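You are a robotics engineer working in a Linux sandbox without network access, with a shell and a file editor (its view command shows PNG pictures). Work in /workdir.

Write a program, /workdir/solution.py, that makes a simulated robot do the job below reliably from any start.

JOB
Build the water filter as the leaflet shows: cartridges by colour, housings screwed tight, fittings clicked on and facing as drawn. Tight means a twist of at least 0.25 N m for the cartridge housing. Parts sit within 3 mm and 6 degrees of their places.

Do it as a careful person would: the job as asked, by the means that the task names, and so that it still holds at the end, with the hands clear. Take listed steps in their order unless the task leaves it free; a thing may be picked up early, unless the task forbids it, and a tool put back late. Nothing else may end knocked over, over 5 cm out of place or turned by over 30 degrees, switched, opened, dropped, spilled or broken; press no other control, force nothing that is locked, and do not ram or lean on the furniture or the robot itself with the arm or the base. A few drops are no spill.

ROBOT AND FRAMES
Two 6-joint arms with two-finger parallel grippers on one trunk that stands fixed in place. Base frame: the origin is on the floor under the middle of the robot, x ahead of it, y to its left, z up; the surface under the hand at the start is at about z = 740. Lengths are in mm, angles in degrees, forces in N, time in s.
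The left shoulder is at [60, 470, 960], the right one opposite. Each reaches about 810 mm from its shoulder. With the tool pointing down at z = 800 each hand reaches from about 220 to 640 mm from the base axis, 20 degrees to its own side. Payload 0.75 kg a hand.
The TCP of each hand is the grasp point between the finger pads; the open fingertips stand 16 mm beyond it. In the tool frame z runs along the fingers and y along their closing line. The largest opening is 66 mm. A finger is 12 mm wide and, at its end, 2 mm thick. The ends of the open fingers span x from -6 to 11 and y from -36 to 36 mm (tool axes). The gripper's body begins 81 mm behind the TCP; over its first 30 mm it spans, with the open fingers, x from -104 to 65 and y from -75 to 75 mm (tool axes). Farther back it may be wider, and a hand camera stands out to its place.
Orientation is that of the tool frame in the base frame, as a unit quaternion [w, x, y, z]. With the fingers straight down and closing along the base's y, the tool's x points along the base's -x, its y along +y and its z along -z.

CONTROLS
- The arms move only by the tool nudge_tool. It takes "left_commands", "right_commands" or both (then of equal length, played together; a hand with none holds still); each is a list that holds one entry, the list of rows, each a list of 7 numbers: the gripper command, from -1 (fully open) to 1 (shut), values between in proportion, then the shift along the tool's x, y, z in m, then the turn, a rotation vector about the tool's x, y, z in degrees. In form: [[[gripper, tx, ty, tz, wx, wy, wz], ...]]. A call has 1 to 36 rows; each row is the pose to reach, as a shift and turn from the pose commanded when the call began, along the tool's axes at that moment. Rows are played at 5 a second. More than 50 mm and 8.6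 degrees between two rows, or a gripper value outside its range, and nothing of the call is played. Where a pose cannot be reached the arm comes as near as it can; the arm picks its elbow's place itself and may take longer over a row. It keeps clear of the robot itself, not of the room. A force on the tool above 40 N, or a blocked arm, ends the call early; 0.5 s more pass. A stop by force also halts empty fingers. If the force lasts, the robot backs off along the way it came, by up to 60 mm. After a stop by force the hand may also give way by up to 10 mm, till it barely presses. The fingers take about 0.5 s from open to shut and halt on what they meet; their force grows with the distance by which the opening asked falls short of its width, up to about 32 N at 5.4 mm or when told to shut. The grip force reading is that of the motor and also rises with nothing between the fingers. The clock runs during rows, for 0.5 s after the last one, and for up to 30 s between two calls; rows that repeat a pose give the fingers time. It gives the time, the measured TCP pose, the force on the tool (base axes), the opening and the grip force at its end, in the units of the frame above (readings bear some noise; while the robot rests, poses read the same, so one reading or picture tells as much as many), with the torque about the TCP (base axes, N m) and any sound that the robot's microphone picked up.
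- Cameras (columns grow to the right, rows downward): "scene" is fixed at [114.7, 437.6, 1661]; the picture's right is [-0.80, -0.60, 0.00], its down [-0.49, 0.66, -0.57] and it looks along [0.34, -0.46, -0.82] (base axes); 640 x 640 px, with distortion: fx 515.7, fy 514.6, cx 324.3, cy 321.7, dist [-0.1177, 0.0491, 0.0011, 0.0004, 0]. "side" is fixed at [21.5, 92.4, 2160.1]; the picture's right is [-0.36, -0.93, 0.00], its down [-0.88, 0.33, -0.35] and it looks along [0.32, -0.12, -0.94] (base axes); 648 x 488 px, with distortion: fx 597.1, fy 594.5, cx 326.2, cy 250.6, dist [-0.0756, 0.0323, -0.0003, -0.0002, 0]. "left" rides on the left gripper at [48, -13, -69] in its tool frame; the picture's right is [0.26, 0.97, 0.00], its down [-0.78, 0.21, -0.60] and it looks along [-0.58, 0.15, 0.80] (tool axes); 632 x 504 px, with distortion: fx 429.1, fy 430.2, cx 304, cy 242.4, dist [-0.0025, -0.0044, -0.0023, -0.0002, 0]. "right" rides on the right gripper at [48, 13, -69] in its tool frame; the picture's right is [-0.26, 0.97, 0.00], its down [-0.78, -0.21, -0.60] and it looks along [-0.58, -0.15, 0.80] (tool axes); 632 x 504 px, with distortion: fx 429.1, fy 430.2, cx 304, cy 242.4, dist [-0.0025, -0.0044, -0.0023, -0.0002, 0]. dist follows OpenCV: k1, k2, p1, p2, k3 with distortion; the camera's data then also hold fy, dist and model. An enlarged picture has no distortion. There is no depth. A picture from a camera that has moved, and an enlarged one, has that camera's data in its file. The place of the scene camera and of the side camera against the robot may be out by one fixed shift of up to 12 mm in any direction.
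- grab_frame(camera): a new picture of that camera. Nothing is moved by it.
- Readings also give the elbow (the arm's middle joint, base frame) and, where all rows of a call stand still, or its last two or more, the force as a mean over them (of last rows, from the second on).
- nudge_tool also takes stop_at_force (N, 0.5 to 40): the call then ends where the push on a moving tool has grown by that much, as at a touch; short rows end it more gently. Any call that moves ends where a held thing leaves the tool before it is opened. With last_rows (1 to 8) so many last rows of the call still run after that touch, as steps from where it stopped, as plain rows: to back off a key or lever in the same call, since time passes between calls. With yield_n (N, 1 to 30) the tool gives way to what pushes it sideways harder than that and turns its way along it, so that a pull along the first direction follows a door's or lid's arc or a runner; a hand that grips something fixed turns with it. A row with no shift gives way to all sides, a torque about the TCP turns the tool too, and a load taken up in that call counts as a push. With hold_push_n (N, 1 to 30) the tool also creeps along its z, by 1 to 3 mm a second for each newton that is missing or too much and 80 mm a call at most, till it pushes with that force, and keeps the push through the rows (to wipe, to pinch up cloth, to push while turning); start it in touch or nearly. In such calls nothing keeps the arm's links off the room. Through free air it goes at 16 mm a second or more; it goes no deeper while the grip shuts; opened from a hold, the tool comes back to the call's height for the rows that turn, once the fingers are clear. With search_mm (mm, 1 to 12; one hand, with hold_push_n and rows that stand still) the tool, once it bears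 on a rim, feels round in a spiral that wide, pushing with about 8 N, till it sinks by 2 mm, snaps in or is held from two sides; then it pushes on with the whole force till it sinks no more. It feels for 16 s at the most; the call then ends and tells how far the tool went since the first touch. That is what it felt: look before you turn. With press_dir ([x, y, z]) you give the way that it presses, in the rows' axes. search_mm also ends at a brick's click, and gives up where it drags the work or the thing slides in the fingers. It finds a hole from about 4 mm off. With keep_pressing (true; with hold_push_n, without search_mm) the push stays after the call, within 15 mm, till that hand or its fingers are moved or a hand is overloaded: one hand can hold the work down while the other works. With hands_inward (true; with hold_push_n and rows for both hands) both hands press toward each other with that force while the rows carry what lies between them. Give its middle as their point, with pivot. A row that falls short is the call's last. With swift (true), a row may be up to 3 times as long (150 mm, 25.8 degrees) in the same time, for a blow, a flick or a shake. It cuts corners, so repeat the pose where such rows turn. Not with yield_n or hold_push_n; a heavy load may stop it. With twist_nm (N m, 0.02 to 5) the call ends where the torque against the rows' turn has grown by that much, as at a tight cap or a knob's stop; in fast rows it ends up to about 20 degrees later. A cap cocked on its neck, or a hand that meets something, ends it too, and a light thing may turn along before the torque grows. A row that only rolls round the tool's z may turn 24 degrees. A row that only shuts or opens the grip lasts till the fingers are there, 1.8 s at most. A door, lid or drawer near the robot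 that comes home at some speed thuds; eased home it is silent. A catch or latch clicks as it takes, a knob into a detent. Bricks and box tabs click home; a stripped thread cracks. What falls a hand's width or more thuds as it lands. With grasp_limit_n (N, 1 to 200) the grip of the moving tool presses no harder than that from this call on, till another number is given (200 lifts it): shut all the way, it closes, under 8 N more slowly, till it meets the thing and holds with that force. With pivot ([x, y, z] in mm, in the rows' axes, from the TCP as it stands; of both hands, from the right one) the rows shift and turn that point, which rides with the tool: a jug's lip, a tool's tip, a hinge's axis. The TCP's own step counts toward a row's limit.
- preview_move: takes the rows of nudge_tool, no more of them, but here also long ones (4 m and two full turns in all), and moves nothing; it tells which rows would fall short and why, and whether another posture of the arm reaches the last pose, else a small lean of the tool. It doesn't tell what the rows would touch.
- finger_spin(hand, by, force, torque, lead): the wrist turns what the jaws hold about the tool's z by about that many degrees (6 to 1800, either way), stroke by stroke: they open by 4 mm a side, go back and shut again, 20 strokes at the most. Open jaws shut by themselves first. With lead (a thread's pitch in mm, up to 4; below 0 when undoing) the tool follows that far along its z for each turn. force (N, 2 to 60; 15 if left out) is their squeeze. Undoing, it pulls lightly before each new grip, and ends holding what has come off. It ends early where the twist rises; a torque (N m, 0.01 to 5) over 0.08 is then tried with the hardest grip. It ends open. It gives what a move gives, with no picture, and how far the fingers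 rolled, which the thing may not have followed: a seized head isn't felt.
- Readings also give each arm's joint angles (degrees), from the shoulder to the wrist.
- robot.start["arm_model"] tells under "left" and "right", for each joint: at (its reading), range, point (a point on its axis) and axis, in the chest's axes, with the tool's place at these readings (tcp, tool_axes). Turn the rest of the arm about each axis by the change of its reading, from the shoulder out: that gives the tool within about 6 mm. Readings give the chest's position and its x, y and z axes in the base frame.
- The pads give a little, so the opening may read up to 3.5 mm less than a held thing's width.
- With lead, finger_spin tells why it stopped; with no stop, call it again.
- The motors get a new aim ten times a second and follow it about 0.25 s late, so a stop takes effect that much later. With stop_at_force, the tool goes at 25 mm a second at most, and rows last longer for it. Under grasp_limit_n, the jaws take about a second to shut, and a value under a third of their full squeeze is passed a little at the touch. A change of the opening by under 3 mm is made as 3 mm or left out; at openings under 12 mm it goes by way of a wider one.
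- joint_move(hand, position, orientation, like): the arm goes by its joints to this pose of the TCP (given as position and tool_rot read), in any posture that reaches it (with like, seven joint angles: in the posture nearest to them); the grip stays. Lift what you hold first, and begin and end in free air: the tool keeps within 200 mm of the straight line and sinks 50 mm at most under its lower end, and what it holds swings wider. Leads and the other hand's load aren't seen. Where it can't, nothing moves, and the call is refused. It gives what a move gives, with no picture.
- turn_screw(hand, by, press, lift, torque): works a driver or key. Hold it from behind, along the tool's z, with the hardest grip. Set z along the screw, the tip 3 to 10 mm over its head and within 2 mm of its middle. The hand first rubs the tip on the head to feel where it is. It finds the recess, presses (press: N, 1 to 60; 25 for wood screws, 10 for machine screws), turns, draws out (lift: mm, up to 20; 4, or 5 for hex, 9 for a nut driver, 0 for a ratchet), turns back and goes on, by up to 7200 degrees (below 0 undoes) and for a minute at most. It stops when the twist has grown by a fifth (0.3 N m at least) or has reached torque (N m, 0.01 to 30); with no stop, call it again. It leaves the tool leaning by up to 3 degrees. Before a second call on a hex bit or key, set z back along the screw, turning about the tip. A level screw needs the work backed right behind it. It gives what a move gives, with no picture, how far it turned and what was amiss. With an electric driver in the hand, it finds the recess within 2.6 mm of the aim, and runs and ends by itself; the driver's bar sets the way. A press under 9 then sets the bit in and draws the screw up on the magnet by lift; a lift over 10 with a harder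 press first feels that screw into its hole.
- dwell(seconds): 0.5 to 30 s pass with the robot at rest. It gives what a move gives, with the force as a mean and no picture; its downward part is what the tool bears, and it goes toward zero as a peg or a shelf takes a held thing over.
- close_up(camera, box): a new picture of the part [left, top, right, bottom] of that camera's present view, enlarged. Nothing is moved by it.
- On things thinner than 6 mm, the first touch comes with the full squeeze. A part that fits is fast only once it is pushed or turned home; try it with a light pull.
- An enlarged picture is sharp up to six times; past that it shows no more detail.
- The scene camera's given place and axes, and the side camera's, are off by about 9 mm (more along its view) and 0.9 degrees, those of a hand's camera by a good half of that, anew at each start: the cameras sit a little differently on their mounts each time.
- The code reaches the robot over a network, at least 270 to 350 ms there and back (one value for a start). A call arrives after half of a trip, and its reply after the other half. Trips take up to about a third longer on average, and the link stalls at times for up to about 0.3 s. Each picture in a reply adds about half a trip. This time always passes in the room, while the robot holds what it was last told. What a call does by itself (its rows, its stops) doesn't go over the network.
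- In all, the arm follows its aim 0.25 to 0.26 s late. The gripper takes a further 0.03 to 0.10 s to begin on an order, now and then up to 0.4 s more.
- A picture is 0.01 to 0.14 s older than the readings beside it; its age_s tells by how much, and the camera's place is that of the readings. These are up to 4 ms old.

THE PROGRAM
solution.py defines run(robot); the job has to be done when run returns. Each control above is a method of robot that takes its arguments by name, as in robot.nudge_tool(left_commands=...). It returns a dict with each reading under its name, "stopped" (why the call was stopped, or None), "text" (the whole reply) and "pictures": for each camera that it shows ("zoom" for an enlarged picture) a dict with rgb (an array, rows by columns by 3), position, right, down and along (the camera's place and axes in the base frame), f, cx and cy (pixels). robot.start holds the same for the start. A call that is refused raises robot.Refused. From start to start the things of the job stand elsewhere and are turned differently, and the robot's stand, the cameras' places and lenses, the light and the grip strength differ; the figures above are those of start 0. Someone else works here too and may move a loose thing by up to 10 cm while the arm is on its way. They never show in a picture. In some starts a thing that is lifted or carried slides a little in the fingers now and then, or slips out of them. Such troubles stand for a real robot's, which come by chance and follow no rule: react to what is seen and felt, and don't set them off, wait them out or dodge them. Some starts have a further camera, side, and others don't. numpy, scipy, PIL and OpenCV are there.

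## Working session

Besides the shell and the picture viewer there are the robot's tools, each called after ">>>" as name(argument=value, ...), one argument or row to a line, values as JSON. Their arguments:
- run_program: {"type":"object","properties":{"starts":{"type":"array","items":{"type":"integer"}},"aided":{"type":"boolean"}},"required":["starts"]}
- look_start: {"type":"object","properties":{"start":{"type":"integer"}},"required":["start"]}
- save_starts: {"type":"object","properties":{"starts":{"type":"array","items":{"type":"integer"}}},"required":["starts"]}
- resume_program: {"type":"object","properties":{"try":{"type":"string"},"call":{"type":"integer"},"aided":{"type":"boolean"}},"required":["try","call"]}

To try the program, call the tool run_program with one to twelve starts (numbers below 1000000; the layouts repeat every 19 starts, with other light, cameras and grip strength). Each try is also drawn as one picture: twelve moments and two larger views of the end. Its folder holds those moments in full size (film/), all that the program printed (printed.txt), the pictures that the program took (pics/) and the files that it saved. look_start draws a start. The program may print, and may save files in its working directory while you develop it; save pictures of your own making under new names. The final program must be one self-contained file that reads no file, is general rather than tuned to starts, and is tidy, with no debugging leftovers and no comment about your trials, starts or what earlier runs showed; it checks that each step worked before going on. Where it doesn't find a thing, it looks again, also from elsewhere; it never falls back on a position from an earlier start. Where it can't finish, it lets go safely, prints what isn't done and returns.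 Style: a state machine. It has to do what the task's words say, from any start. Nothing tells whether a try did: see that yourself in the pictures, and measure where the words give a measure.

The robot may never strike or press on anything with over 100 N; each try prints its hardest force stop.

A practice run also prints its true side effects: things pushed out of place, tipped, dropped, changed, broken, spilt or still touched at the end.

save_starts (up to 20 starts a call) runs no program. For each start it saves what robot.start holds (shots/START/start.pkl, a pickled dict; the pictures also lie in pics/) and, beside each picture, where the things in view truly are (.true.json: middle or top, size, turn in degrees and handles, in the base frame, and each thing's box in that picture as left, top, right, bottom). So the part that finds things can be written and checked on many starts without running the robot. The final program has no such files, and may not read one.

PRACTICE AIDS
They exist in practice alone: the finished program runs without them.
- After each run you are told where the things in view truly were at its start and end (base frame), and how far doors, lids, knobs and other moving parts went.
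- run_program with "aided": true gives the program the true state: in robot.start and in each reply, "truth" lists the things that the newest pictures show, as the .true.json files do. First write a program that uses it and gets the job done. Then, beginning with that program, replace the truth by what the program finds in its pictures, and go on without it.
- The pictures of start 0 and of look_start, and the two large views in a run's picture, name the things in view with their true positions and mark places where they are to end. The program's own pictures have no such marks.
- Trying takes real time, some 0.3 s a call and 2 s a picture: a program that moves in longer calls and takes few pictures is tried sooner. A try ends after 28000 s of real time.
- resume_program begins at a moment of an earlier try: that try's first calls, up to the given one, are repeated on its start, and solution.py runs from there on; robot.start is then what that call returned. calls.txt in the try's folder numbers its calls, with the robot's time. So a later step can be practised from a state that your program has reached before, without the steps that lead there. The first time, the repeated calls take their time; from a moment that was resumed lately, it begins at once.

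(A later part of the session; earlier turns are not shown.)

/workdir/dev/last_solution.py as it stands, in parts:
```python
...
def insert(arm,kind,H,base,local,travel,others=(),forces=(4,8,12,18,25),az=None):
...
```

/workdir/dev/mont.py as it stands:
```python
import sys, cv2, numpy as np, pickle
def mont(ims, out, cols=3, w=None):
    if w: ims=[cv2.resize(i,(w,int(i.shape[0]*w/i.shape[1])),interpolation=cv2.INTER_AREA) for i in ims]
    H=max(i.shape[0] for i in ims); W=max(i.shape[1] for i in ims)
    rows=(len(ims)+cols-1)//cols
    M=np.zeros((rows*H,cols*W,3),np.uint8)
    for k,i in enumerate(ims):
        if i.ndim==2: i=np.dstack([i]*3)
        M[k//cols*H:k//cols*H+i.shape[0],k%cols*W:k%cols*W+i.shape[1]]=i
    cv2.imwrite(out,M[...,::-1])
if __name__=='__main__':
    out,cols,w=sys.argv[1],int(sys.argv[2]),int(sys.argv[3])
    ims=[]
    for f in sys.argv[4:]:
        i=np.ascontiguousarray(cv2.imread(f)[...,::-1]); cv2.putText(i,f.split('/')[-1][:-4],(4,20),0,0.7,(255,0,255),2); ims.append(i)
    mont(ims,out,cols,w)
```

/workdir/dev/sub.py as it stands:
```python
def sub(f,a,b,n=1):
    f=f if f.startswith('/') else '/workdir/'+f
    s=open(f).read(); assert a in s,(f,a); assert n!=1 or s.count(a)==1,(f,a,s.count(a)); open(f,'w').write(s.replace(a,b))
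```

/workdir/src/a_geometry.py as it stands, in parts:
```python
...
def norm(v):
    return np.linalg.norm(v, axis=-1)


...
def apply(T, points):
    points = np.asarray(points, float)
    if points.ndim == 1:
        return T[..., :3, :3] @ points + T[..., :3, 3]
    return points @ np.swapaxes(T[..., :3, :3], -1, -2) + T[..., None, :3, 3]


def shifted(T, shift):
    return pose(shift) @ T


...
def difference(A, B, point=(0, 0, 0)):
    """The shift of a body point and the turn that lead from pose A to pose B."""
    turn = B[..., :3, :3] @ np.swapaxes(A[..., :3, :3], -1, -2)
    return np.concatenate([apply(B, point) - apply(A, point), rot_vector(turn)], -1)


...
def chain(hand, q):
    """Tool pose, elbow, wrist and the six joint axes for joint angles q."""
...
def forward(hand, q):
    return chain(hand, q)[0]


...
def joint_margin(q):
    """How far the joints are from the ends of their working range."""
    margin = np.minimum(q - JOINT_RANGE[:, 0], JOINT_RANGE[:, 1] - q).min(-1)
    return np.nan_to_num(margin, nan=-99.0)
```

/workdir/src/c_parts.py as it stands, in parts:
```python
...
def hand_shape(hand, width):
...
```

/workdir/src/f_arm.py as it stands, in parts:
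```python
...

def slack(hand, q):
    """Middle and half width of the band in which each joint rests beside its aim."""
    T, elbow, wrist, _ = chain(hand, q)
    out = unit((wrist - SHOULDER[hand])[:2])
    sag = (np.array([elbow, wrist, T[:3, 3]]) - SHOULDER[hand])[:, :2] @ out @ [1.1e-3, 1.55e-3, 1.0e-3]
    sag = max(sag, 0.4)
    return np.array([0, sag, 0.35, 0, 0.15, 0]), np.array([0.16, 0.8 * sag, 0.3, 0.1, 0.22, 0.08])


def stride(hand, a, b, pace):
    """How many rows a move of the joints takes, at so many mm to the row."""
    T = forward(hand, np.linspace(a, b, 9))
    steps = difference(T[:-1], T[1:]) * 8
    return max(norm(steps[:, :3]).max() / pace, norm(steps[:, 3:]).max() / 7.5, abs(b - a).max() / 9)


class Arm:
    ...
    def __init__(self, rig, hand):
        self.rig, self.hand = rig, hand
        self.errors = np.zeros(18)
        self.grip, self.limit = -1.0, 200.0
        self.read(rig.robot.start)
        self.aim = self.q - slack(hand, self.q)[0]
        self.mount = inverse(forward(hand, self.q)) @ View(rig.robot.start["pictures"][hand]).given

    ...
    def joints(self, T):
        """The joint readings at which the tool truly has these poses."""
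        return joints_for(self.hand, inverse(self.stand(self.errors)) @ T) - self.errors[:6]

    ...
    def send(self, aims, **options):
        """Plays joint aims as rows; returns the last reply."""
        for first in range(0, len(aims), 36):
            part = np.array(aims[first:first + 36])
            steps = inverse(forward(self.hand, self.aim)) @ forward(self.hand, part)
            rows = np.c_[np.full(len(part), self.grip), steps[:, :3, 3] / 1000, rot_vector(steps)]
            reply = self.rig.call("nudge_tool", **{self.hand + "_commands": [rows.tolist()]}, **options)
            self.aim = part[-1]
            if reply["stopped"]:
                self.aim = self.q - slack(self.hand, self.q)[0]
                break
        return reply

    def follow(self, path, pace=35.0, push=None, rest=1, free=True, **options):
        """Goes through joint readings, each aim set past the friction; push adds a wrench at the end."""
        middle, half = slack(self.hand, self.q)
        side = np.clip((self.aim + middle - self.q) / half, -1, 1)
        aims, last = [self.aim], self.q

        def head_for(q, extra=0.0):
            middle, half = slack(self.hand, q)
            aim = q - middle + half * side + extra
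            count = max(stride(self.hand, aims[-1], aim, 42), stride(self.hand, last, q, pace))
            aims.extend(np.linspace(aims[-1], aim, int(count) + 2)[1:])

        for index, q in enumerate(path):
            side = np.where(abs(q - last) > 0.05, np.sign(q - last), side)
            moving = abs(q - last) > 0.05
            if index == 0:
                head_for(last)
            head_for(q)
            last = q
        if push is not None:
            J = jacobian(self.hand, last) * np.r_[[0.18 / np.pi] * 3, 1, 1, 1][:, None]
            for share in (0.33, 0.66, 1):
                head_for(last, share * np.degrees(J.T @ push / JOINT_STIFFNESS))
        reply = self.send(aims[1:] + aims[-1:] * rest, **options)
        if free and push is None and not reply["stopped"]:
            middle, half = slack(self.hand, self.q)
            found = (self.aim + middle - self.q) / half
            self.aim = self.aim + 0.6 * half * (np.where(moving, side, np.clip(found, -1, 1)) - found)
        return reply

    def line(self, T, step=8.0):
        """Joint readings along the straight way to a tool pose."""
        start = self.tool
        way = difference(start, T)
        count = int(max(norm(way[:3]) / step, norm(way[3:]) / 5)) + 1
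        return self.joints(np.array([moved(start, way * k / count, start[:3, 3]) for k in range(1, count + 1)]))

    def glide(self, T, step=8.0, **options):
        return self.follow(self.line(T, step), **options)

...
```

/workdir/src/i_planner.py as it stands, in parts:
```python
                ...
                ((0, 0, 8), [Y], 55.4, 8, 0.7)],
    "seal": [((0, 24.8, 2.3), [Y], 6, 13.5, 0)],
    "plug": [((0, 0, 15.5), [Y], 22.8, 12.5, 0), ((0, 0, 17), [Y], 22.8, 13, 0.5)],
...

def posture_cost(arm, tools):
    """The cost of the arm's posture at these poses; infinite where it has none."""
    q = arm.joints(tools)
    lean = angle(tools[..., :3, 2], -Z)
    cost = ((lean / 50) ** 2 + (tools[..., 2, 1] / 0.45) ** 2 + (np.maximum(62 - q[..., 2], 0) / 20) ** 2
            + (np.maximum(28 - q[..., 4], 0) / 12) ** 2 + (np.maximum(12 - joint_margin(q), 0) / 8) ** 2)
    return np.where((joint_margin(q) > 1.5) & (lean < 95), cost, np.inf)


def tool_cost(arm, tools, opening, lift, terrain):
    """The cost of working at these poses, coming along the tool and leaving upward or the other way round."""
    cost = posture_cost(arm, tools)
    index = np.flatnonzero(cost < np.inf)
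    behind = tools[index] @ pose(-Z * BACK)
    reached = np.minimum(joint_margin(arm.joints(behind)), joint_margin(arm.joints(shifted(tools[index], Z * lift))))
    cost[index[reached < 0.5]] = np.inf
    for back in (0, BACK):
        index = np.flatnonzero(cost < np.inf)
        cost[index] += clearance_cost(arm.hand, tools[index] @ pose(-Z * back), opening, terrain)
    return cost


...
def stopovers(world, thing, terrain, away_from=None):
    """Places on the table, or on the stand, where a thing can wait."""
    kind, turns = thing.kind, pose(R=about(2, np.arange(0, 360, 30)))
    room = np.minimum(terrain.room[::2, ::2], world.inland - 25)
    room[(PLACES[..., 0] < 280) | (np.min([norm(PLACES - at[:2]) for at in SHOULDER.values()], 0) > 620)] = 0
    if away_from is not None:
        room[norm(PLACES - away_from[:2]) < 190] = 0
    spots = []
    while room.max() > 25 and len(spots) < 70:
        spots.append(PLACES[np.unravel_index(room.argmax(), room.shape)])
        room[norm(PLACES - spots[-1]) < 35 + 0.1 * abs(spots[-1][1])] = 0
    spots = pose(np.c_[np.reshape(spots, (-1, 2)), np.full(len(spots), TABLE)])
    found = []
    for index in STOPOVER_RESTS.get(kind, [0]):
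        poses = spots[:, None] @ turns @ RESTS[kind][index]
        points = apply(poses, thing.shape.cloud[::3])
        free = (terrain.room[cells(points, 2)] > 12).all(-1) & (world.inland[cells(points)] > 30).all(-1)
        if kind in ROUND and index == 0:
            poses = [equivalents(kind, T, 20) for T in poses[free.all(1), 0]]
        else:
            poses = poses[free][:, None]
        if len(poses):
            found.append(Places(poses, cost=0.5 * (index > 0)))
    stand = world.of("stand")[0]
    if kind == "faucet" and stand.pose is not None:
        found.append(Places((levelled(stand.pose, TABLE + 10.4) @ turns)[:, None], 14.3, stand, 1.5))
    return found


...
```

```bash
cd /workdir; cat dev/x0.py dev/x1.py dev/t4.py dev/t2.py dev/data.py dev/core.py dev/par.sh dev/sub.py; ls runs; ls start0/pics
```

```text
# ---- experiment helpers
import pickle, os, time
np.set_printoptions(precision=1,suppress=True,linewidth=200)
LOGF=open('log.txt','a')
def log(*a): print(*a,file=LOGF,flush=True)
def draw(v,items,im=None,others=(),col=(255,0,255),r=1):
    im=v.rgb.copy() if im is None else im
    for sh,T in items:
        for u in Outline(v,sh,T,others).pixels: cv2.circle(im,(int(u[0]*16),int(u[1]*16)),int(16*r),col,-1,cv2.LINE_AA,4)
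    return im
NP=[0]
def save(v,items=(),name=''):
    cv2.imwrite(f'p{NP[0]:02d}{name}.png',draw(v,items)[...,::-1]); NP[0]+=1
class Counted:
    def __init__(s,robot,n=0): s.r=robot; s.n=n; s.start=robot.start; s.Refused=robot.Refused
    def __getattr__(s,k):
        def f(**a):
            r=getattr(s.r,k)(**a); s.n+=1; s.last=r; return r
        return f
def truth_pose(robot,name,k=0):
    t=[t for t in robot.start['truth'] if name in t['name']][k]; return t
def raised(q,d): return q-np.array([0,d,0,0,0,0])
def hop(arm,q,lift=15):
    a=raised(arm.q,lift); b=raised(q,lift); arm.follow([a,b,q])
def calibrate(rig,base):
    sights=[]; S=SHAPES['base']; rng=np.random.default_rng(0)
    for h in HANDS:
        arm=rig.arms[h]; home=arm.q
        other=rig.arms['left' if h=='right' else 'right']; other.follow([np.array([20,-25,105,0,90,10.])])
        near=base[:3,3]+unit(SHOULDER[h]-base[:3,3])*[50,50,0]+Z*30
        Q=viewpoints(arm,near,[250,320],[10,25,40,52]); T=forward(h,Q)
        Q=Q[(T[:,2,3]>TABLE+165)&(T[:,0,3]<600)&(Q[:,4]>20)&(abs(Q[:,5])<130)&(abs(Q[:,3])<100)]
        W=np.array([2,2,1.5,1,1,.6]); ch=[Q[norm((Q-arm.q)*W).argmin()]]
        for i in range(7): ch.append(Q[np.min([norm((Q-c)*W) for c in ch],0).argmax()])
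        todo=ch
        while todo:
            q=todo.pop(int(np.argmin([abs(c-arm.q).max() for c in todo]))); hop(arm,q,8); v=arm.look()
            n=sum(s[0] is arm for s in sights)
            fs=[fit_pose([v],S,T,np.ones(6)*.02,reach=8) for sc,T in search(v,S,base,50 if n<3 else 20,np.arange(-8,9,2),count=3 if n<3 else 1)]
            f=max(fs,key=lambda f:f.quality); f=fit_pose([v],S,f.pose,np.ones(6)*.001,reach=4)
            log(h,q,'fit',[round(g.quality,2) for g in fs],round(f.quality,2),round(f.seen,2),difference(base,f.pose))
            if f.quality>.7:
                sights.append((arm,v.q,inverse(v.pose)@f.pose,sight_weight(f.information))); base,res=solve_errors(rig.arms,sights,base)
        log(res.round(1).std(0),arm.errors)
    return base,sights
def checkpoint(rig,name,**k):
    pickle.dump(dict(n=rig.robot.n,arms={h:{n:v for n,v in a.__dict__.items() if n!='rig'} for h,a in rig.arms.items()},cams=rig.cameras,**k),open(name+'.pkl','wb')); log('CHECKPOINT',name,rig.robot.n); print('CHECKPOINT',name,rig.robot.n)
def restore(robot,path):
    d=pickle.load(open(path,'rb')); rig=Rig.__new__(Rig); rig.robot=Counted(robot,d['n']); rig.cameras=d['cams']; rig.arms={}
    for h in HANDS:
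        a=Arm.__new__(Arm); a.__dict__=dict(d['arms'][h],rig=rig); rig.arms[h]=a
    return rig,d
DOWN=np.diag([-1.,1,-1])
def toolR(az,lean,roll=0): return about(2,az)@about(1,-lean)@DOWN@about(2,roll)
def grasp(P,h,az,lean=0,flip=0,pad=(3,0,10)):
    R=toolR(az,lean,180*flip); return pose(apply(P,Z*h)-R@np.array(pad,float),R)
def back(T,d): return shifted(T,-T[:3,2]*d)
def up(T,d): return shifted(T,Z*d)
def az_of(arm,p): return heading(p-SHOULDER[arm.hand])
ONTABLE=np.array([.01,.01,2,50,50,.01])
def refine(arm,kind,P,reach=15,turns=(0,),others=(),name=''):
    S=SHAPES[kind]; v=arm.look()
    f=max([fit_pose([v],S,T,ONTABLE,others) for sc,T in search(v,S,P,reach,turns,others)],key=lambda f:f.quality)
    log('refine',kind,round(f.quality,2),round(f.seen,2),difference(P,f.pose)); save(v,[(S,f.pose)],kind); assert f.quality>.5; return f.pose
def state(arm,tag,r=None,ref=None,point=TIP):
    r=r or arm.rig.robot.last
    extra=[l for l in r['text'].split('\n') if not l.startswith(('left','right','time','chest','stop'))]
    log(tag,'' if ref is None else difference(ref,arm.tool,point),'F',arm.force,'M',np.round(arm.torque*100),'w',arm.width,r[arm.hand+'_grip_force'],r['stopped'] or '',*extra)
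def inhand(arm,kind,H,base,others=(),stiff=(.2,.2,.2,.1,.1,.1)):
    S=SHAPES[kind]; v=arm.look(); P=arm.tool@H
    f=fit_pose([v],S,P,np.array(stiff,float),reach=4); g=fit_pose([v],SHAPES['base'],base,np.array([.1,.1,.1,2,2,.5]),[(S,f.pose),*others],reach=4)
    log('inhand',kind,round(f.quality,2),round(f.seen,2),difference(P,f.pose),'base',round(g.quality,2),round(g.seen,2),difference(base,g.pose))
    save(v,[(S,f.pose),(SHAPES['base'],g.pose)],kind); return inverse(arm.tool)@f.pose,g.pose
def upright(P): return pose(P[:3,3],align(P[:3,2],Z)@P[:3,:3])
def pick(arm,kind,P,h,az,lean=0,flip=0,width=66,limit=200,pad=(3,0,10),turns=(0,),shut=0):
    arm.jaws(66); hop(arm,arm.joints(back(grasp(P,h,az,lean,flip,pad),45)),20); P=refine(arm,kind,P,turns=turns)
    if width<66: arm.jaws(width)
    G=grasp(P,h,az,lean,flip,pad); arm.settle(back(G,25)); arm.settle(G); state(arm,'at grasp',ref=G)
    arm.jaws(shut,limit,6); state(arm,'closed',ref=G); H=inverse(arm.tool)@P
    arm.glide(up(arm.tool,30)); state(arm,'lifted',ref=G); return H
def over(arm,H,target,az):
    """tool pose that holds the part upright at target with given azimuth of the tool"""
    P=upright(arm.tool@H); T=P@inverse(H); x=T[:3,1]; d=az+90-heading(x)
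    d=wrap(d) if abs(wrap(d))<=90 or True else d
    return pose(target,about(2,d)@P[:3,:3])@inverse(H)
import sys,types
np.set_printoptions(legacy='1.25')
def register():
    m=types.ModuleType('<run_path>'); m.__dict__.update(globals()); sys.modules['<run_path>']=m
def insert(arm,kind,H,base,local,travel,others=(),forces=(4,8,12,18,25),az=None):
    seat=apply(base,local); az=az_of(arm,seat) if az is None else az; p=H[:3,3]
    hop(arm,arm.joints(over(arm,H,seat+Z*(travel+30),az)),12); H,b=inhand(arm,kind,H,base,others)
    T=over(arm,H,apply(b,local),az); arm.settle(up(T,travel+8),H[:3,3])
    H,b=inhand(arm,kind,H,b,others); p=H[:3,3]; T=over(arm,H,apply(b,local),az); arm.settle(up(T,travel+3),p,(.5,1)); state(arm,'hover',ref=T,point=p)
    for z in np.r_[np.arange(travel-2,0,-4),0]:
        arm.glide(up(T,z),free=False); state(arm,f'z{z:.0f}',ref=T,point=p)
    for F in forces:
        arm.follow([arm.joints(T)],push=np.array([0,0,-F,0,0,0.])); state(arm,f'push{F}',ref=T,point=p)
    H2,b=inhand(arm,kind,H,b,others); log('part in base',(inverse(b)@arm.tool@H2)[:3,3]-local)
    return T,H2,b
def pull(arm,T,H,forces=(4,8)):
    G=arm.tool
    for F in forces:
        arm.follow([arm.joints(G)],push=np.array([0,0,F,0,0,0.])); state(arm,f'pull{F}',ref=T,point=H[:3,3])
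    arm.follow([arm.joints(G)],free=False)
def release(arm,w=66,d=40):
    arm.follow([arm.q],free=False); arm.jaws(w); arm.glide(back(arm.tool,d)); arm.jaws(66)
def held(arm,H,tag,kind='seal'):
    S=SHAPES[kind]; v=arm.look(); P=arm.tool@H
    f=max([fit_pose([v],S,shifted(P,-Z*z),np.ones(6)*.01,reach=4) for z in (0,3,6,12,20)],key=lambda f:f.quality)
    log(tag,'q',round(f.quality,2),difference(P,f.pose),'w',arm.width); save(v,[(S,f.pose)]); return inverse(arm.tool)@f.pose
_settle=Arm.settle
def settle(self,T,point=TIP,within=(.6,1.2),tries=6):
    for k in range(tries):
        miss=difference(self.tool,T,point)
        if k: log('   settle',miss,'q',self.q,'aim-q',np.round(100*(self.aim-self.q+slack(self.hand,self.q)[0])/slack(self.hand,self.q)[1]))
        if norm(miss[:2])<within[0] and abs(miss[2])<within[1] and norm(miss[3:])<.8: return True
        self.glide(T)
    log('   settle END',difference(self.tool,T,point))
Arm.settle=settle
SURVEY=np.array([[19,21,72,-46,95,-109],[7,24,59,-23,102,-57],[-45,-4,94,0,106,-56],[-14,9,81,27,89,102],[11,17,74,27,57,95],[19,-11,113,45,53,82],[42,20,66,24,99,53],[20,6,88,27,103,10.]])
def run(robot):
    rig=Rig(Counted(robot)); t=robot.start['truth'][0]; base=pose([*t['centre'][:2],TABLE],about(2,t['yaw'])); out=[]
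    PARK=np.array([0,-25,105,0,90,0.])
    def shot(arm,tag): v=arm.look(); out.append((arm.hand,tag,rig.robot.n,arm.q,arm.mount))
    for h in HANDS: rig.arms[h].follow([PARK])
    rig.call('grab_frame',camera='scene'); out.append(('scene','scene',rig.robot.n,None,None))
    for h in HANDS:
        arm=rig.arms[h]
        for q in SURVEY: arm.follow([q],pace=42); shot(arm,'survey')
        near=base[:3,3]+unit(SHOULDER[h]-base[:3,3])*[50,50,0]+Z*30
        Q=viewpoints(arm,near,[250,320],[10,25,40,52]); T=forward(h,Q)
        Q=Q[(T[:,2,3]>TABLE+165)&(T[:,0,3]<600)&(Q[:,4]>20)&(abs(Q[:,5])<130)&(abs(Q[:,3])<100)]
        W=np.array([2,2,1.5,1,1,.6]); todo=[Q[norm((Q-arm.q)*W).argmin()]]
        for i in range(7): todo.append(Q[np.min([norm((Q-c)*W) for c in todo],0).argmax()])
        while todo:
            q=todo.pop(int(np.argmin([abs(c-arm.q).max() for c in todo]))); hop(arm,q,8); shot(arm,'cal')
        hop(arm,PARK,8)
    pickle.dump((out,robot.start['truth']),open('shots.pkl','wb'))
from t2 import *
def why(s,arms,w,th,goal):
    H,W,O,C=grasps(th.kind); ter=Terrain(w,th); t=f'   WHY {s} {th.kind} at {th.centre.round()} ->{goal.poses[0,0,:3,3].round()}'
    for n,pl in (('src',Places([equivalents(th.kind,th.pose)])),('goal',goal)):
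        for a in arms:
            c=pl.costs(a,H,O,ter)[0].min(0); p=posture_cost(a,pl.poses[0][:,None]@H)
            if np.isfinite(p).any(): t+=f' | {n} {a.hand[0]} ik {np.isfinite(p).sum()} ok {sorted(set(angle(H[np.isfinite(c),:3,2],-Z).round().astype(int).tolist()))}'
    print(t)
def do(w,th,tr):
    c=Places([tr.poses],tr.places.travel).costs(tr.arm,tr.hold[None],np.array([tr.opening]),Terrain(w,th))[0,:,0]; P=tr.poses[c.argmin()]; th.pose=P
    return f" {tr.arm.hand[0]}{angle((tr.source@tr.hold)[:3,2],-Z):.0f}>{angle((P@tr.hold)[:3,2],-Z):.0f}"+('S' if tr.places.host else '')
def sim(s,w,arms):
    t0=time.time(); txt=[]; n=0; B=w.base.pose; seats=leaflet(B); towers=[(SHAPES['housing'],x.pose(B)) for x in seats if x.kind=='housing']
    for k,seat in enumerate(seats):
        if seat.kind in('sediment','carbon','resin','plug','housing','faucet','gauge'):
            for th in w.known():
                later=[j for j in range(k+1,19) if seats[j].kind==th.kind]
                if later and not th.seat and th.centre[0]>B[0,3]:
                    loose=[t for t in w.known() if not t.seat and t.kind not in FIXTURES]
                    now,then=(pick_cost(arms,th,Terrain(w,*loose,more=m)).min() for m in ((),[(SHAPES[seat.kind],seat.pose(B))]))
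                    if then>now+1.5:
                        g=seats[later[0]].goal(B); tr=plan(arms,w,th,g,Terrain(w,th),Terrain(w,th,more=[(SHAPES[x.kind],x.pose(B)) for x in seats[k:later[0]]]))
                        txt.append(f'[{th.kind[:4]}'+(do(w,th,tr) if tr else ' NONE')+']'); n+=1
                        if not tr: why(s,arms,w,th,g)
        goal=seat.goal(B); out=''; ths=[t for t in w.of(seat.kind) if not t.seat]
        trs=[plan(arms,w,t,goal,Terrain(w,t)) for t in ths]; i=int(np.argmin([t.cost if t else 99 for t in trs])); th,tr=ths[i],trs[i]
        for i in range(5):
            if tr is None: out+=' NONE'; why(s,arms,w,th,goal); break
            out+=do(w,th,tr)+(f'({tr.cost:.1f})' if i==0 else ''); n+=1
            if tr.places is goal: break
            tr=plan(arms,w,th,goal,Terrain(w,th))
        th.pose=seat.pose(B); th.seat=seat; txt.append(seat.kind[:4]+out)
    print(s,'; '.join(t for t in txt if os.environ.get('V') or '[' in t or 'NONE' in t or float(t.split('(')[1].split(')')[0])>9),n,'t',round(time.time()-t0))
if __name__=='__main__':
  for s in map(int,sys.argv[1:]):
    _,_,arms,_,_=load(s); sim(s,world(s),[arms[h] for h in HANDS])
from data import *
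NAME={'seal':'housing seal','plug':'plug','strainer':'strainer','collar':'collar','housing':'cartridge housing','sediment':'sediment','carbon':'carbon','resin':'resin'}
def world(s):
    w=World(); W,w.inland=pickle.load(open(f'/workdir/dev/world{s}.pkl','rb'))
    for t,(k,T) in zip(w.things,W): t.pose=T
    return w
if __name__=='__main__':
  for s in map(int,sys.argv[1:]):
    scene,views,arms,truth,base=load(s); t0=time.time(); w=World(); w.base.pose=base; M=base@inverse(truebase(truth))
    w.find(views,w.things[1:]); txt=[]
    for t in w.things[1:]:
        if t.pose is None: txt.append(t.kind.upper()+' MISSING'); continue
        tp=[apply(M,u['centre']) for u in truth if t.kind in NAME and NAME[t.kind] in u['name']]; f=judge(views,t.kind,t.pose,w.others(t))
        txt.append(f"{t.kind[:4]} {f.quality*100:.0f}"+(f"e{min(norm((t.centre-p)[:2]) for p in tp):.0f}" if tp else '')+('' if t.pose[2,2]>.99 else f'/{angle(t.pose[:3,2],Z):.0f}')+(' FACEUP' if t.kind=='gauge' and t.pose[2,1]<0 else ''))
    print(s,round(time.time()-t0),', '.join(txt)); pickle.dump(([(t.kind,t.pose) for t in w.things],w.inland),open(f'world{s}.pkl','wb'))
    t0=time.time(); ter=Terrain(w); cv2.imwrite(f'../v/o{s}.png',np.uint8(np.clip((ter.maps[0]-TABLE)*2+cv2.resize(np.uint8(w.inland>0),None,fx=2,fy=2)*40,0,255))[::-1,::-1])
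  print('terrain',time.time()-t0)
from core import *
import json
DS=[32,33,34,35,36,37,38,43,46,47]
def pic(f): return dict(json.load(open(f[:-3]+'json')),rgb=cv2.imread(f)[...,::-1])
def load(s,cal=True):
    d=f'/workdir/runs/022_start{s}'; out,truth=pickle.load(open(d+'/shots.pkl','rb')); fs=sorted(glob.glob(d+'/pics/*.png')); fs=[f for f in fs if '000_' not in f]
    arms={}; views=[]
    for (h,tag,n,q,mount),f in zip(out,fs):
        v=View(pic(f)); v.tag=tag
        if h=='scene': scene=v; continue
        if h not in arms: a=arms[h]=Arm.__new__(Arm); a.hand,a.mount,a.errors=h,mount,np.zeros(18)
        v.arm,v.q=arms[h],q; v.pose=v.arm.camera_at(q); v.screens=[(fingers_shape(66),v.arm.tool_at(q))]; views.append(v)
    base=None
    if cal:
        E,base=pickle.load(open(f'/workdir/dev/cal{s}.pkl','rb'))
        for h in HANDS: arms[h].errors=E[h]
        for v in views: v.pose=v.arm.camera_at(v.q); v.screens=[(fingers_shape(66),v.arm.tool_at(v.q))]
    return scene,views,arms,truth,base
def truebase(tr): t=tr[0]; return pose([*t['centre'][:2],TABLE],about(2,t['yaw']))
def crop(v,c,R,items=(),k=3,others=()):
    big=View(dict(rgb=cv2.resize(v.rgb,None,fx=k,fy=k,interpolation=cv2.INTER_CUBIC),f=v.focal[0]*k,fy=v.focal[1]*k,cx=(v.middle[0]+.5)*k-.5,cy=(v.middle[1]+.5)*k-.5,dist=v.lens,position=v.eye,right=v.pose[:3,0],down=v.pose[:3,1],along=v.pose[:3,2])); big.screens=v.screens
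    im=draw(big,items,r=1.2,others=others); u=big.pixels(c).astype(int); r=int(R*big.scale(c)); return np.pad(im,((r,r),(r,r),(0,0)))[u[1]:u[1]+2*r,u[0]:u[0]+2*r]
def sheet(ims,cols,w,f='/workdir/v/m.png'):
    ims=[cv2.resize(i,(w,int(w*ims[0].shape[0]/ims[0].shape[1])),interpolation=cv2.INTER_AREA) for i in ims]; ims+=[ims[0]*0]*(-len(ims)%cols)
    cv2.imwrite(f,np.vstack([np.hstack(ims[i:i+cols]) for i in range(0,len(ims),cols)])[...,::-1])
def seeing(views,c): return sorted([v for v in views if v.inside(v.pixels(c),30) and not v.hidden(c[None],[])[0]],key=lambda v:-v.scale(c))
import sys,glob,pickle,time,os
sys.path.insert(0,'/workdir/dev')
for _f in sorted(glob.glob('/workdir/src/*.py')): exec(compile(open(_f).read(),_f,'exec'))
from mont import mont
np.set_printoptions(precision=2,suppress=True,linewidth=200)
def draw(v,items,im=None,others=(),col=(255,0,255),r=1):
    im=v.rgb.copy() if im is None else im
    for sh,T in items:
        for u in Outline(v,sh,T,others).pixels: cv2.circle(im,(int(u[0]*16),int(u[1]*16)),int(16*r),col,-1,cv2.LINE_AA,4)
    return im
def readpose(r,h):
    w,x,y,z=r[h+'_tool_rot']; return pose(r[h+'_position'],Rotation.from_quat([x,y,z,w]).as_matrix())
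def readq(r,h):
    q=np.delete(np.array(r[h+'_joint angles'],float),2); W=np.array([20,20,20,12,12,12.])
    J=jacobian(h,q)*W[:,None]; e=difference(forward(h,q),readpose(r,h))*W
    return q+np.linalg.solve(J.T@J+np.eye(6)*30**2,J.T@e)
#!/bin/bash
# par.sh script.py a b c .. : splits the arguments over two processes
cd /workdir/dev; export OMP_NUM_THREADS=1 OPENBLAS_NUM_THREADS=1; s=$1; shift; n=$(( ($#+1)/2 ))
python3 $s ${@:1:$n} > /tmp/a 2>&1 & python3 $s ${@:$((n+1))} > /tmp/b 2>&1; wait; cat /tmp/a /tmp/b
def sub(f,a,b,n=1):
    f=f if f.startswith('/') else '/workdir/'+f
    s=open(f).read(); assert a in s,(f,a); assert n!=1 or s.count(a)==1,(f,a,s.count(a)); open(f,'w').write(s.replace(a,b))
002_start1
003_start1
004_start1
005_start1
006_start1
007_start19
007_start21
007_start22
007_start23
007_start24
007_start25
007_start26
007_start27
007_start28
007_start29
007_start30
007_start31
008_start1
009_start1
010_start1
011_start1
012_start1
013_start1
014_start1
015_start1
016_start1
017_start1
018_start1
019_start1
020_start1
021_start1
022_start32
022_start33
022_start34
022_start35
022_start36
022_start37
022_start38
022_start43
022_start46
022_start47
023_start37
000_left.json
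000_left.png
000_right.json
000_right.png
000_scene.json
000_scene.png
000_side.json
000_side.png
```

View /workdir/start0/pics/000_scene.png

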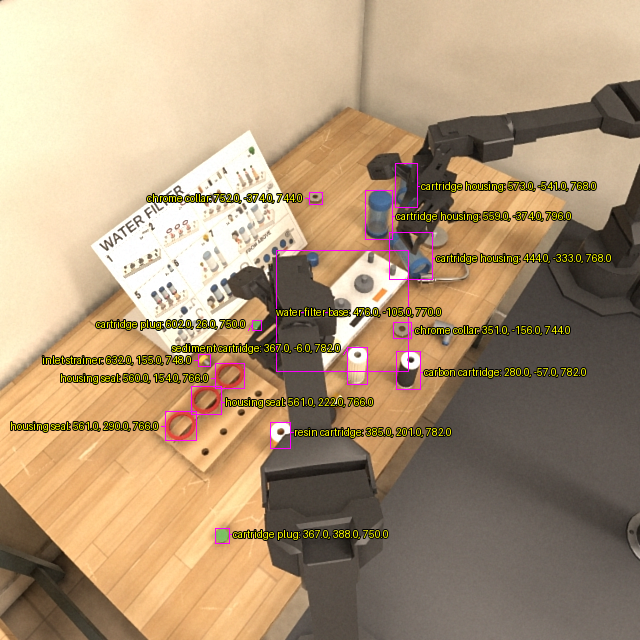

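```bash
cd /workdir; ls v | head -80; ls runs/022_start32; cat runs/022_start32/printed.txt | head; tail -5 runs/022_start32/calls.txt
```

```text
a.png
b.png
f32.png
f33.png
f34.png
f35.png
f36.png
f37.png
f38.png
f43.png
f46.png
f47.png
m.png
o32.png
o33.png
o34.png
o35.png
o36.png
o37.png
o38.png
o43.png
o46.png
o47.png
side0.png
side12.png
side16.png
side4.png
side8.png
w.png
calls.txt
film
film.png
log.txt
pics
printed.txt
shots.pkl
solution.py
66 159.9 s grab_frame
67 164.9 s nudge_tool
68 165.3 s grab_frame
69 173.4 s nudge_tool
70 174.5 s nudge_tool
```

```bash
cd /workdir; cat > /tmp/e.py <<'EOF'
import sys; sys.path.insert(0,'/workdir/dev')
from sub import sub
sub('src/f_arm.py','''def slack(hand, q):''','''class Mishap(Exception):
    """Something did not go as planned."""


def slack(hand, q):''')
sub('src/f_arm.py','''        """Plays joint aims as rows; returns the last reply."""''','''        """Plays joint aims as rows; a stop on the way is a mishap."""''')
sub('src/f_arm.py','''            if reply["stopped"]:
                self.aim = self.q - slack(self.hand, self.q)[0]
                break
        return reply
''','''            self.heard += reply["text"].count("click")
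            if reply["stopped"] or "out of reach" in reply["text"]:
                self.aim = self.q - slack(self.hand, self.q)[0]
                raise Mishap(reply["stopped"] or "the arm fell short")
''')
sub('src/f_arm.py','''        self.grip, self.limit = -1.0, 200.0
''','''        self.grip, self.limit, self.heard = -1.0, 200.0, 0
''')
sub('src/f_arm.py','''        middle, half = slack(self.hand, self.q)
        side = np.clip((self.aim + middle - self.q) / half, -1, 1)
''','''        if not (joint_margin(np.array(path)) > -4).all():
            raise Mishap("a pose is out of reach")
        middle, half = slack(self.hand, self.q)
        side = np.clip((self.aim + middle - self.q) / half, -1, 1)
''')
sub('src/f_arm.py','''        reply = self.send(aims[1:] + aims[-1:] * rest, **options)
        if free and push is None and not reply["stopped"]:''','''        self.send(aims[1:] + aims[-1:] * rest, **options)
        if free and push is None:''')
sub('src/f_arm.py',''' - found)
        return reply
''',''' - found)
''')
sub('src/f_arm.py','''        return self.follow(self.line(T, step), **options)''','''        self.follow(self.line(T, step), **options)''')
sub('src/f_arm.py','''                return True
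            self.glide(T)
        return False

    def jaws(self, width, limit=None, rows=3):
        self.grip = float(np.clip(1 - 2 * width / OPEN, -1, 1))
        self.limit = self.limit if limit is None else limit
        return self.send([self.aim] * rows, grasp_limit_n=self.limit)
''','''                return
            self.glide(T)
        if norm(difference(self.tool, T, point)[:3]) > 6:
            raise Mishap("the hand is held up")

    def relaxed(self):
        """Aims that lead to where the joints pull neither way."""
        aim = self.q - slack(self.hand, self.q)[0]
        return list(np.linspace(self.aim, aim, int(stride(self.hand, self.aim, aim, 42)) + 2)[1:])

    def jaws(self, width, limit=200.0, rows=3):
        self.grip = float(np.clip(1 - 2 * width / OPEN, -1, 1))
        aims = self.relaxed()
        self.send(aims + aims[-1:] * rows, grasp_limit_n=limit)
''')
sub('src/f_arm.py','''        self.grip, self.limit, self.heard = -1.0, 200.0, 0''','''        self.grip, self.heard = -1.0, 0''')
sub('src/i_planner.py','''    "seal": [((0, 24.8, 2.3), [Y], 6, 13.5, 0)],''','''    "seal": [((0, 24.8, 2.3), [Y], 6, 10.5, 0), ((0, 24.8, 2.3), [Y], 6, 13.5, 1.5)],''')
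sub('src/i_planner.py','''        poses = spots[:, None] @ turns @ RESTS[kind][index]
''','''        poses = shifted(spots[:, None] @ turns @ RESTS[kind][index], Z * 3 * (kind == "seal"))
''')
sub('src/i_planner.py','''def posture_cost(arm, tools):''','''def forearm_gap(hand, q, terrain):
    """How far the forearm stays above the things."""
    _, elbow, wrist, _ = chain(hand, q)
    return terrain.gap(np.linspace(wrist, elbow, 10)[1:7], 3).min(0) - 40


def posture_cost(arm, tools):''')
sub('src/i_planner.py','''    cost[index[reached < 0.5]] = np.inf
''','''    cost[index[(reached < 0.5) | (forearm_gap(arm.hand, arm.joints(tools[index]), terrain) < 0)]] = np.inf
''')
EOF
python3 /tmp/e.py; cd dev; python3 - <<'EOF'
from core import *
SURVEY=np.array([[19,21,72,-46,95,-109],[7,24,59,-23,102,-57],[-45,-4,94,0,106,-56],[-14,9,81,27,89,102],[11,17,74,27,57,95],[19,-11,113,45,53,82],[42,20,66,24,99,53],[20,6,88,27,103,10.],[0,-25,105,0,90,0]])
for q in SURVEY:
    T=forward('right',q); print(q,T[:3,3],T[:3,2], apply(T,hand_shape('right',66).cloud)[:,2].min())
EOF
grep -rh -i "click\|sound\|thud" /workdir/runs/*/log.txt | sort | uniq -c | head; head -c 1500 /workdir/runs/021_start1/log.txt
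```

```text
[  19.   21.   72.  -46.   95. -109.] [ 521.21 -462.62 1065.71] [ 0.12 -0.72 -0.69] 1041.963165884469
[  7.  24.  59. -23. 102. -57.] [ 521.2  -490.31 1062.6 ] [-0.05 -0.39 -0.92] 1041.941076616941
[-45.  -4.  94.   0. 106. -56.] [ 260.72 -670.72 1071.39] [-0.19  0.19 -0.96] 1047.5738362039992
[-14.   9.  81.  27.  89. 102.] [ 479.45 -481.11 1068.92] [ 0.13  0.44 -0.89] 1051.1846636949795
[11. 17. 74. 27. 57. 95.] [ 586.6  -290.14 1072.93] [ 0.45  0.48 -0.76] 1045.0851331072536
[ 19. -11. 113.  45.  53.  82.] [ 391.31 -236.59 1068.2 ] [ 0.26  0.69 -0.68] 1044.4634123004473
[42. 20. 66. 24. 99. 53.] [ 333.02 -116.17 1060.29] [-0.34  0.24 -0.91] 1038.5879719619236
[ 20.   6.  88.  27. 103.  10.] [ 343.03 -272.93 1061.26] [-0.42  0.32 -0.85] 1033.0700296295659
[  0. -25. 105.   0.  90.   0.] [ 317.73 -470.   1112.58] [ 0.17  0.   -0.98] 1095.1377442682424
   settle [-1.1 -1.  -2.   0.   0.1 -0.1] q [ 13.   24.1 121.3   4.9  35.7   2.1] aim-q [  22.  113.  112.  126. -148. -104.]
   settle [-0.6 -0.6 -0.9  0.1  0.2 -0.2] q [ 13.1  24.2 121.5   5.   35.4   2.1] aim-q [ 131.  109.   92.   91.  -89. -103.]
   settle [ 0.1  0.3 -0.2  0.1  0.   0.1] q [ 13.2  24.4 121.5   5.2  35.4   1.8] aim-q [ 107.  103. -108. -116.  112.  167.]
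put [-0.1 -0.3  0.2 -0.1 -0.  -0.1] F [-3.4  1.1  1.6] M [  3. -12.  -2.] w 6.1 10.7 
refine seal 0.98 0.72 [-0.2 -0.1  0.2 -0.   0.  -0. ]
z 740.3657606939114
   settle [-0.4 -0.3  0.2 -0.2  0.1  0.1] q [ 14.5  24.4 121.3   1.5  35.8   6.1] aim-q [ 91.  97. -80.  24. -96.  14.]
touch [-1.  -0.3 -0.8  0.2  0.2  0. ] F [ 0.9 -0.4  2.8] M [ 4. 16.  3.] w 14.1 0.0 
wall [-1.3 -0.4 -1.3  0.2  0.3  0. ] F [0.8 0.  1.4] M [ 7. 18. -6.] w 5.9 10.3 
up [-1.   0.7 16.9  0.1  0.3  0.3] F [-0.2  0.9 -3.8] M [ -9. -14.   3.] w 5.9 10.2 
up q 1.0 [-1.5 -0.5  0.5  0.8 -0.  -0. ] w 5.9
H [ 3.1 24.7 14.5] [140.1 111.9  -0.4]
   settle [-0.3  0.8 -1.3 -0.2  0.1  0.1] q [ 14.2  24.6 121.1   2.7  36.    4.9] aim-q [-157.  109.  -90.  240. -139. -324.]
   settle [-0.8 -0.  -1.  -0.   0.1  0.2] q [ 14.   24.7 121.1   2.9  35.8   4.4] aim-q [-103.  106.  111.  157. -116.  -82.]
   settle [-0.  -0.3  0.3 -0.1 -0.1 -0. ] q [ 14.   24.9 121.1   2.9  35.8   4.6] aim-q [ -98.   96.  111.  162. -116. -168.]
refine seal 0.98 0.73 [-0.1  0.1 -0.1 -0.   0.  -0. ]
z 740.2176905071827
   settle [ 1.8 -0.5 -0.7 -0.5 -0.3 -0.1] q [  16.4  
```

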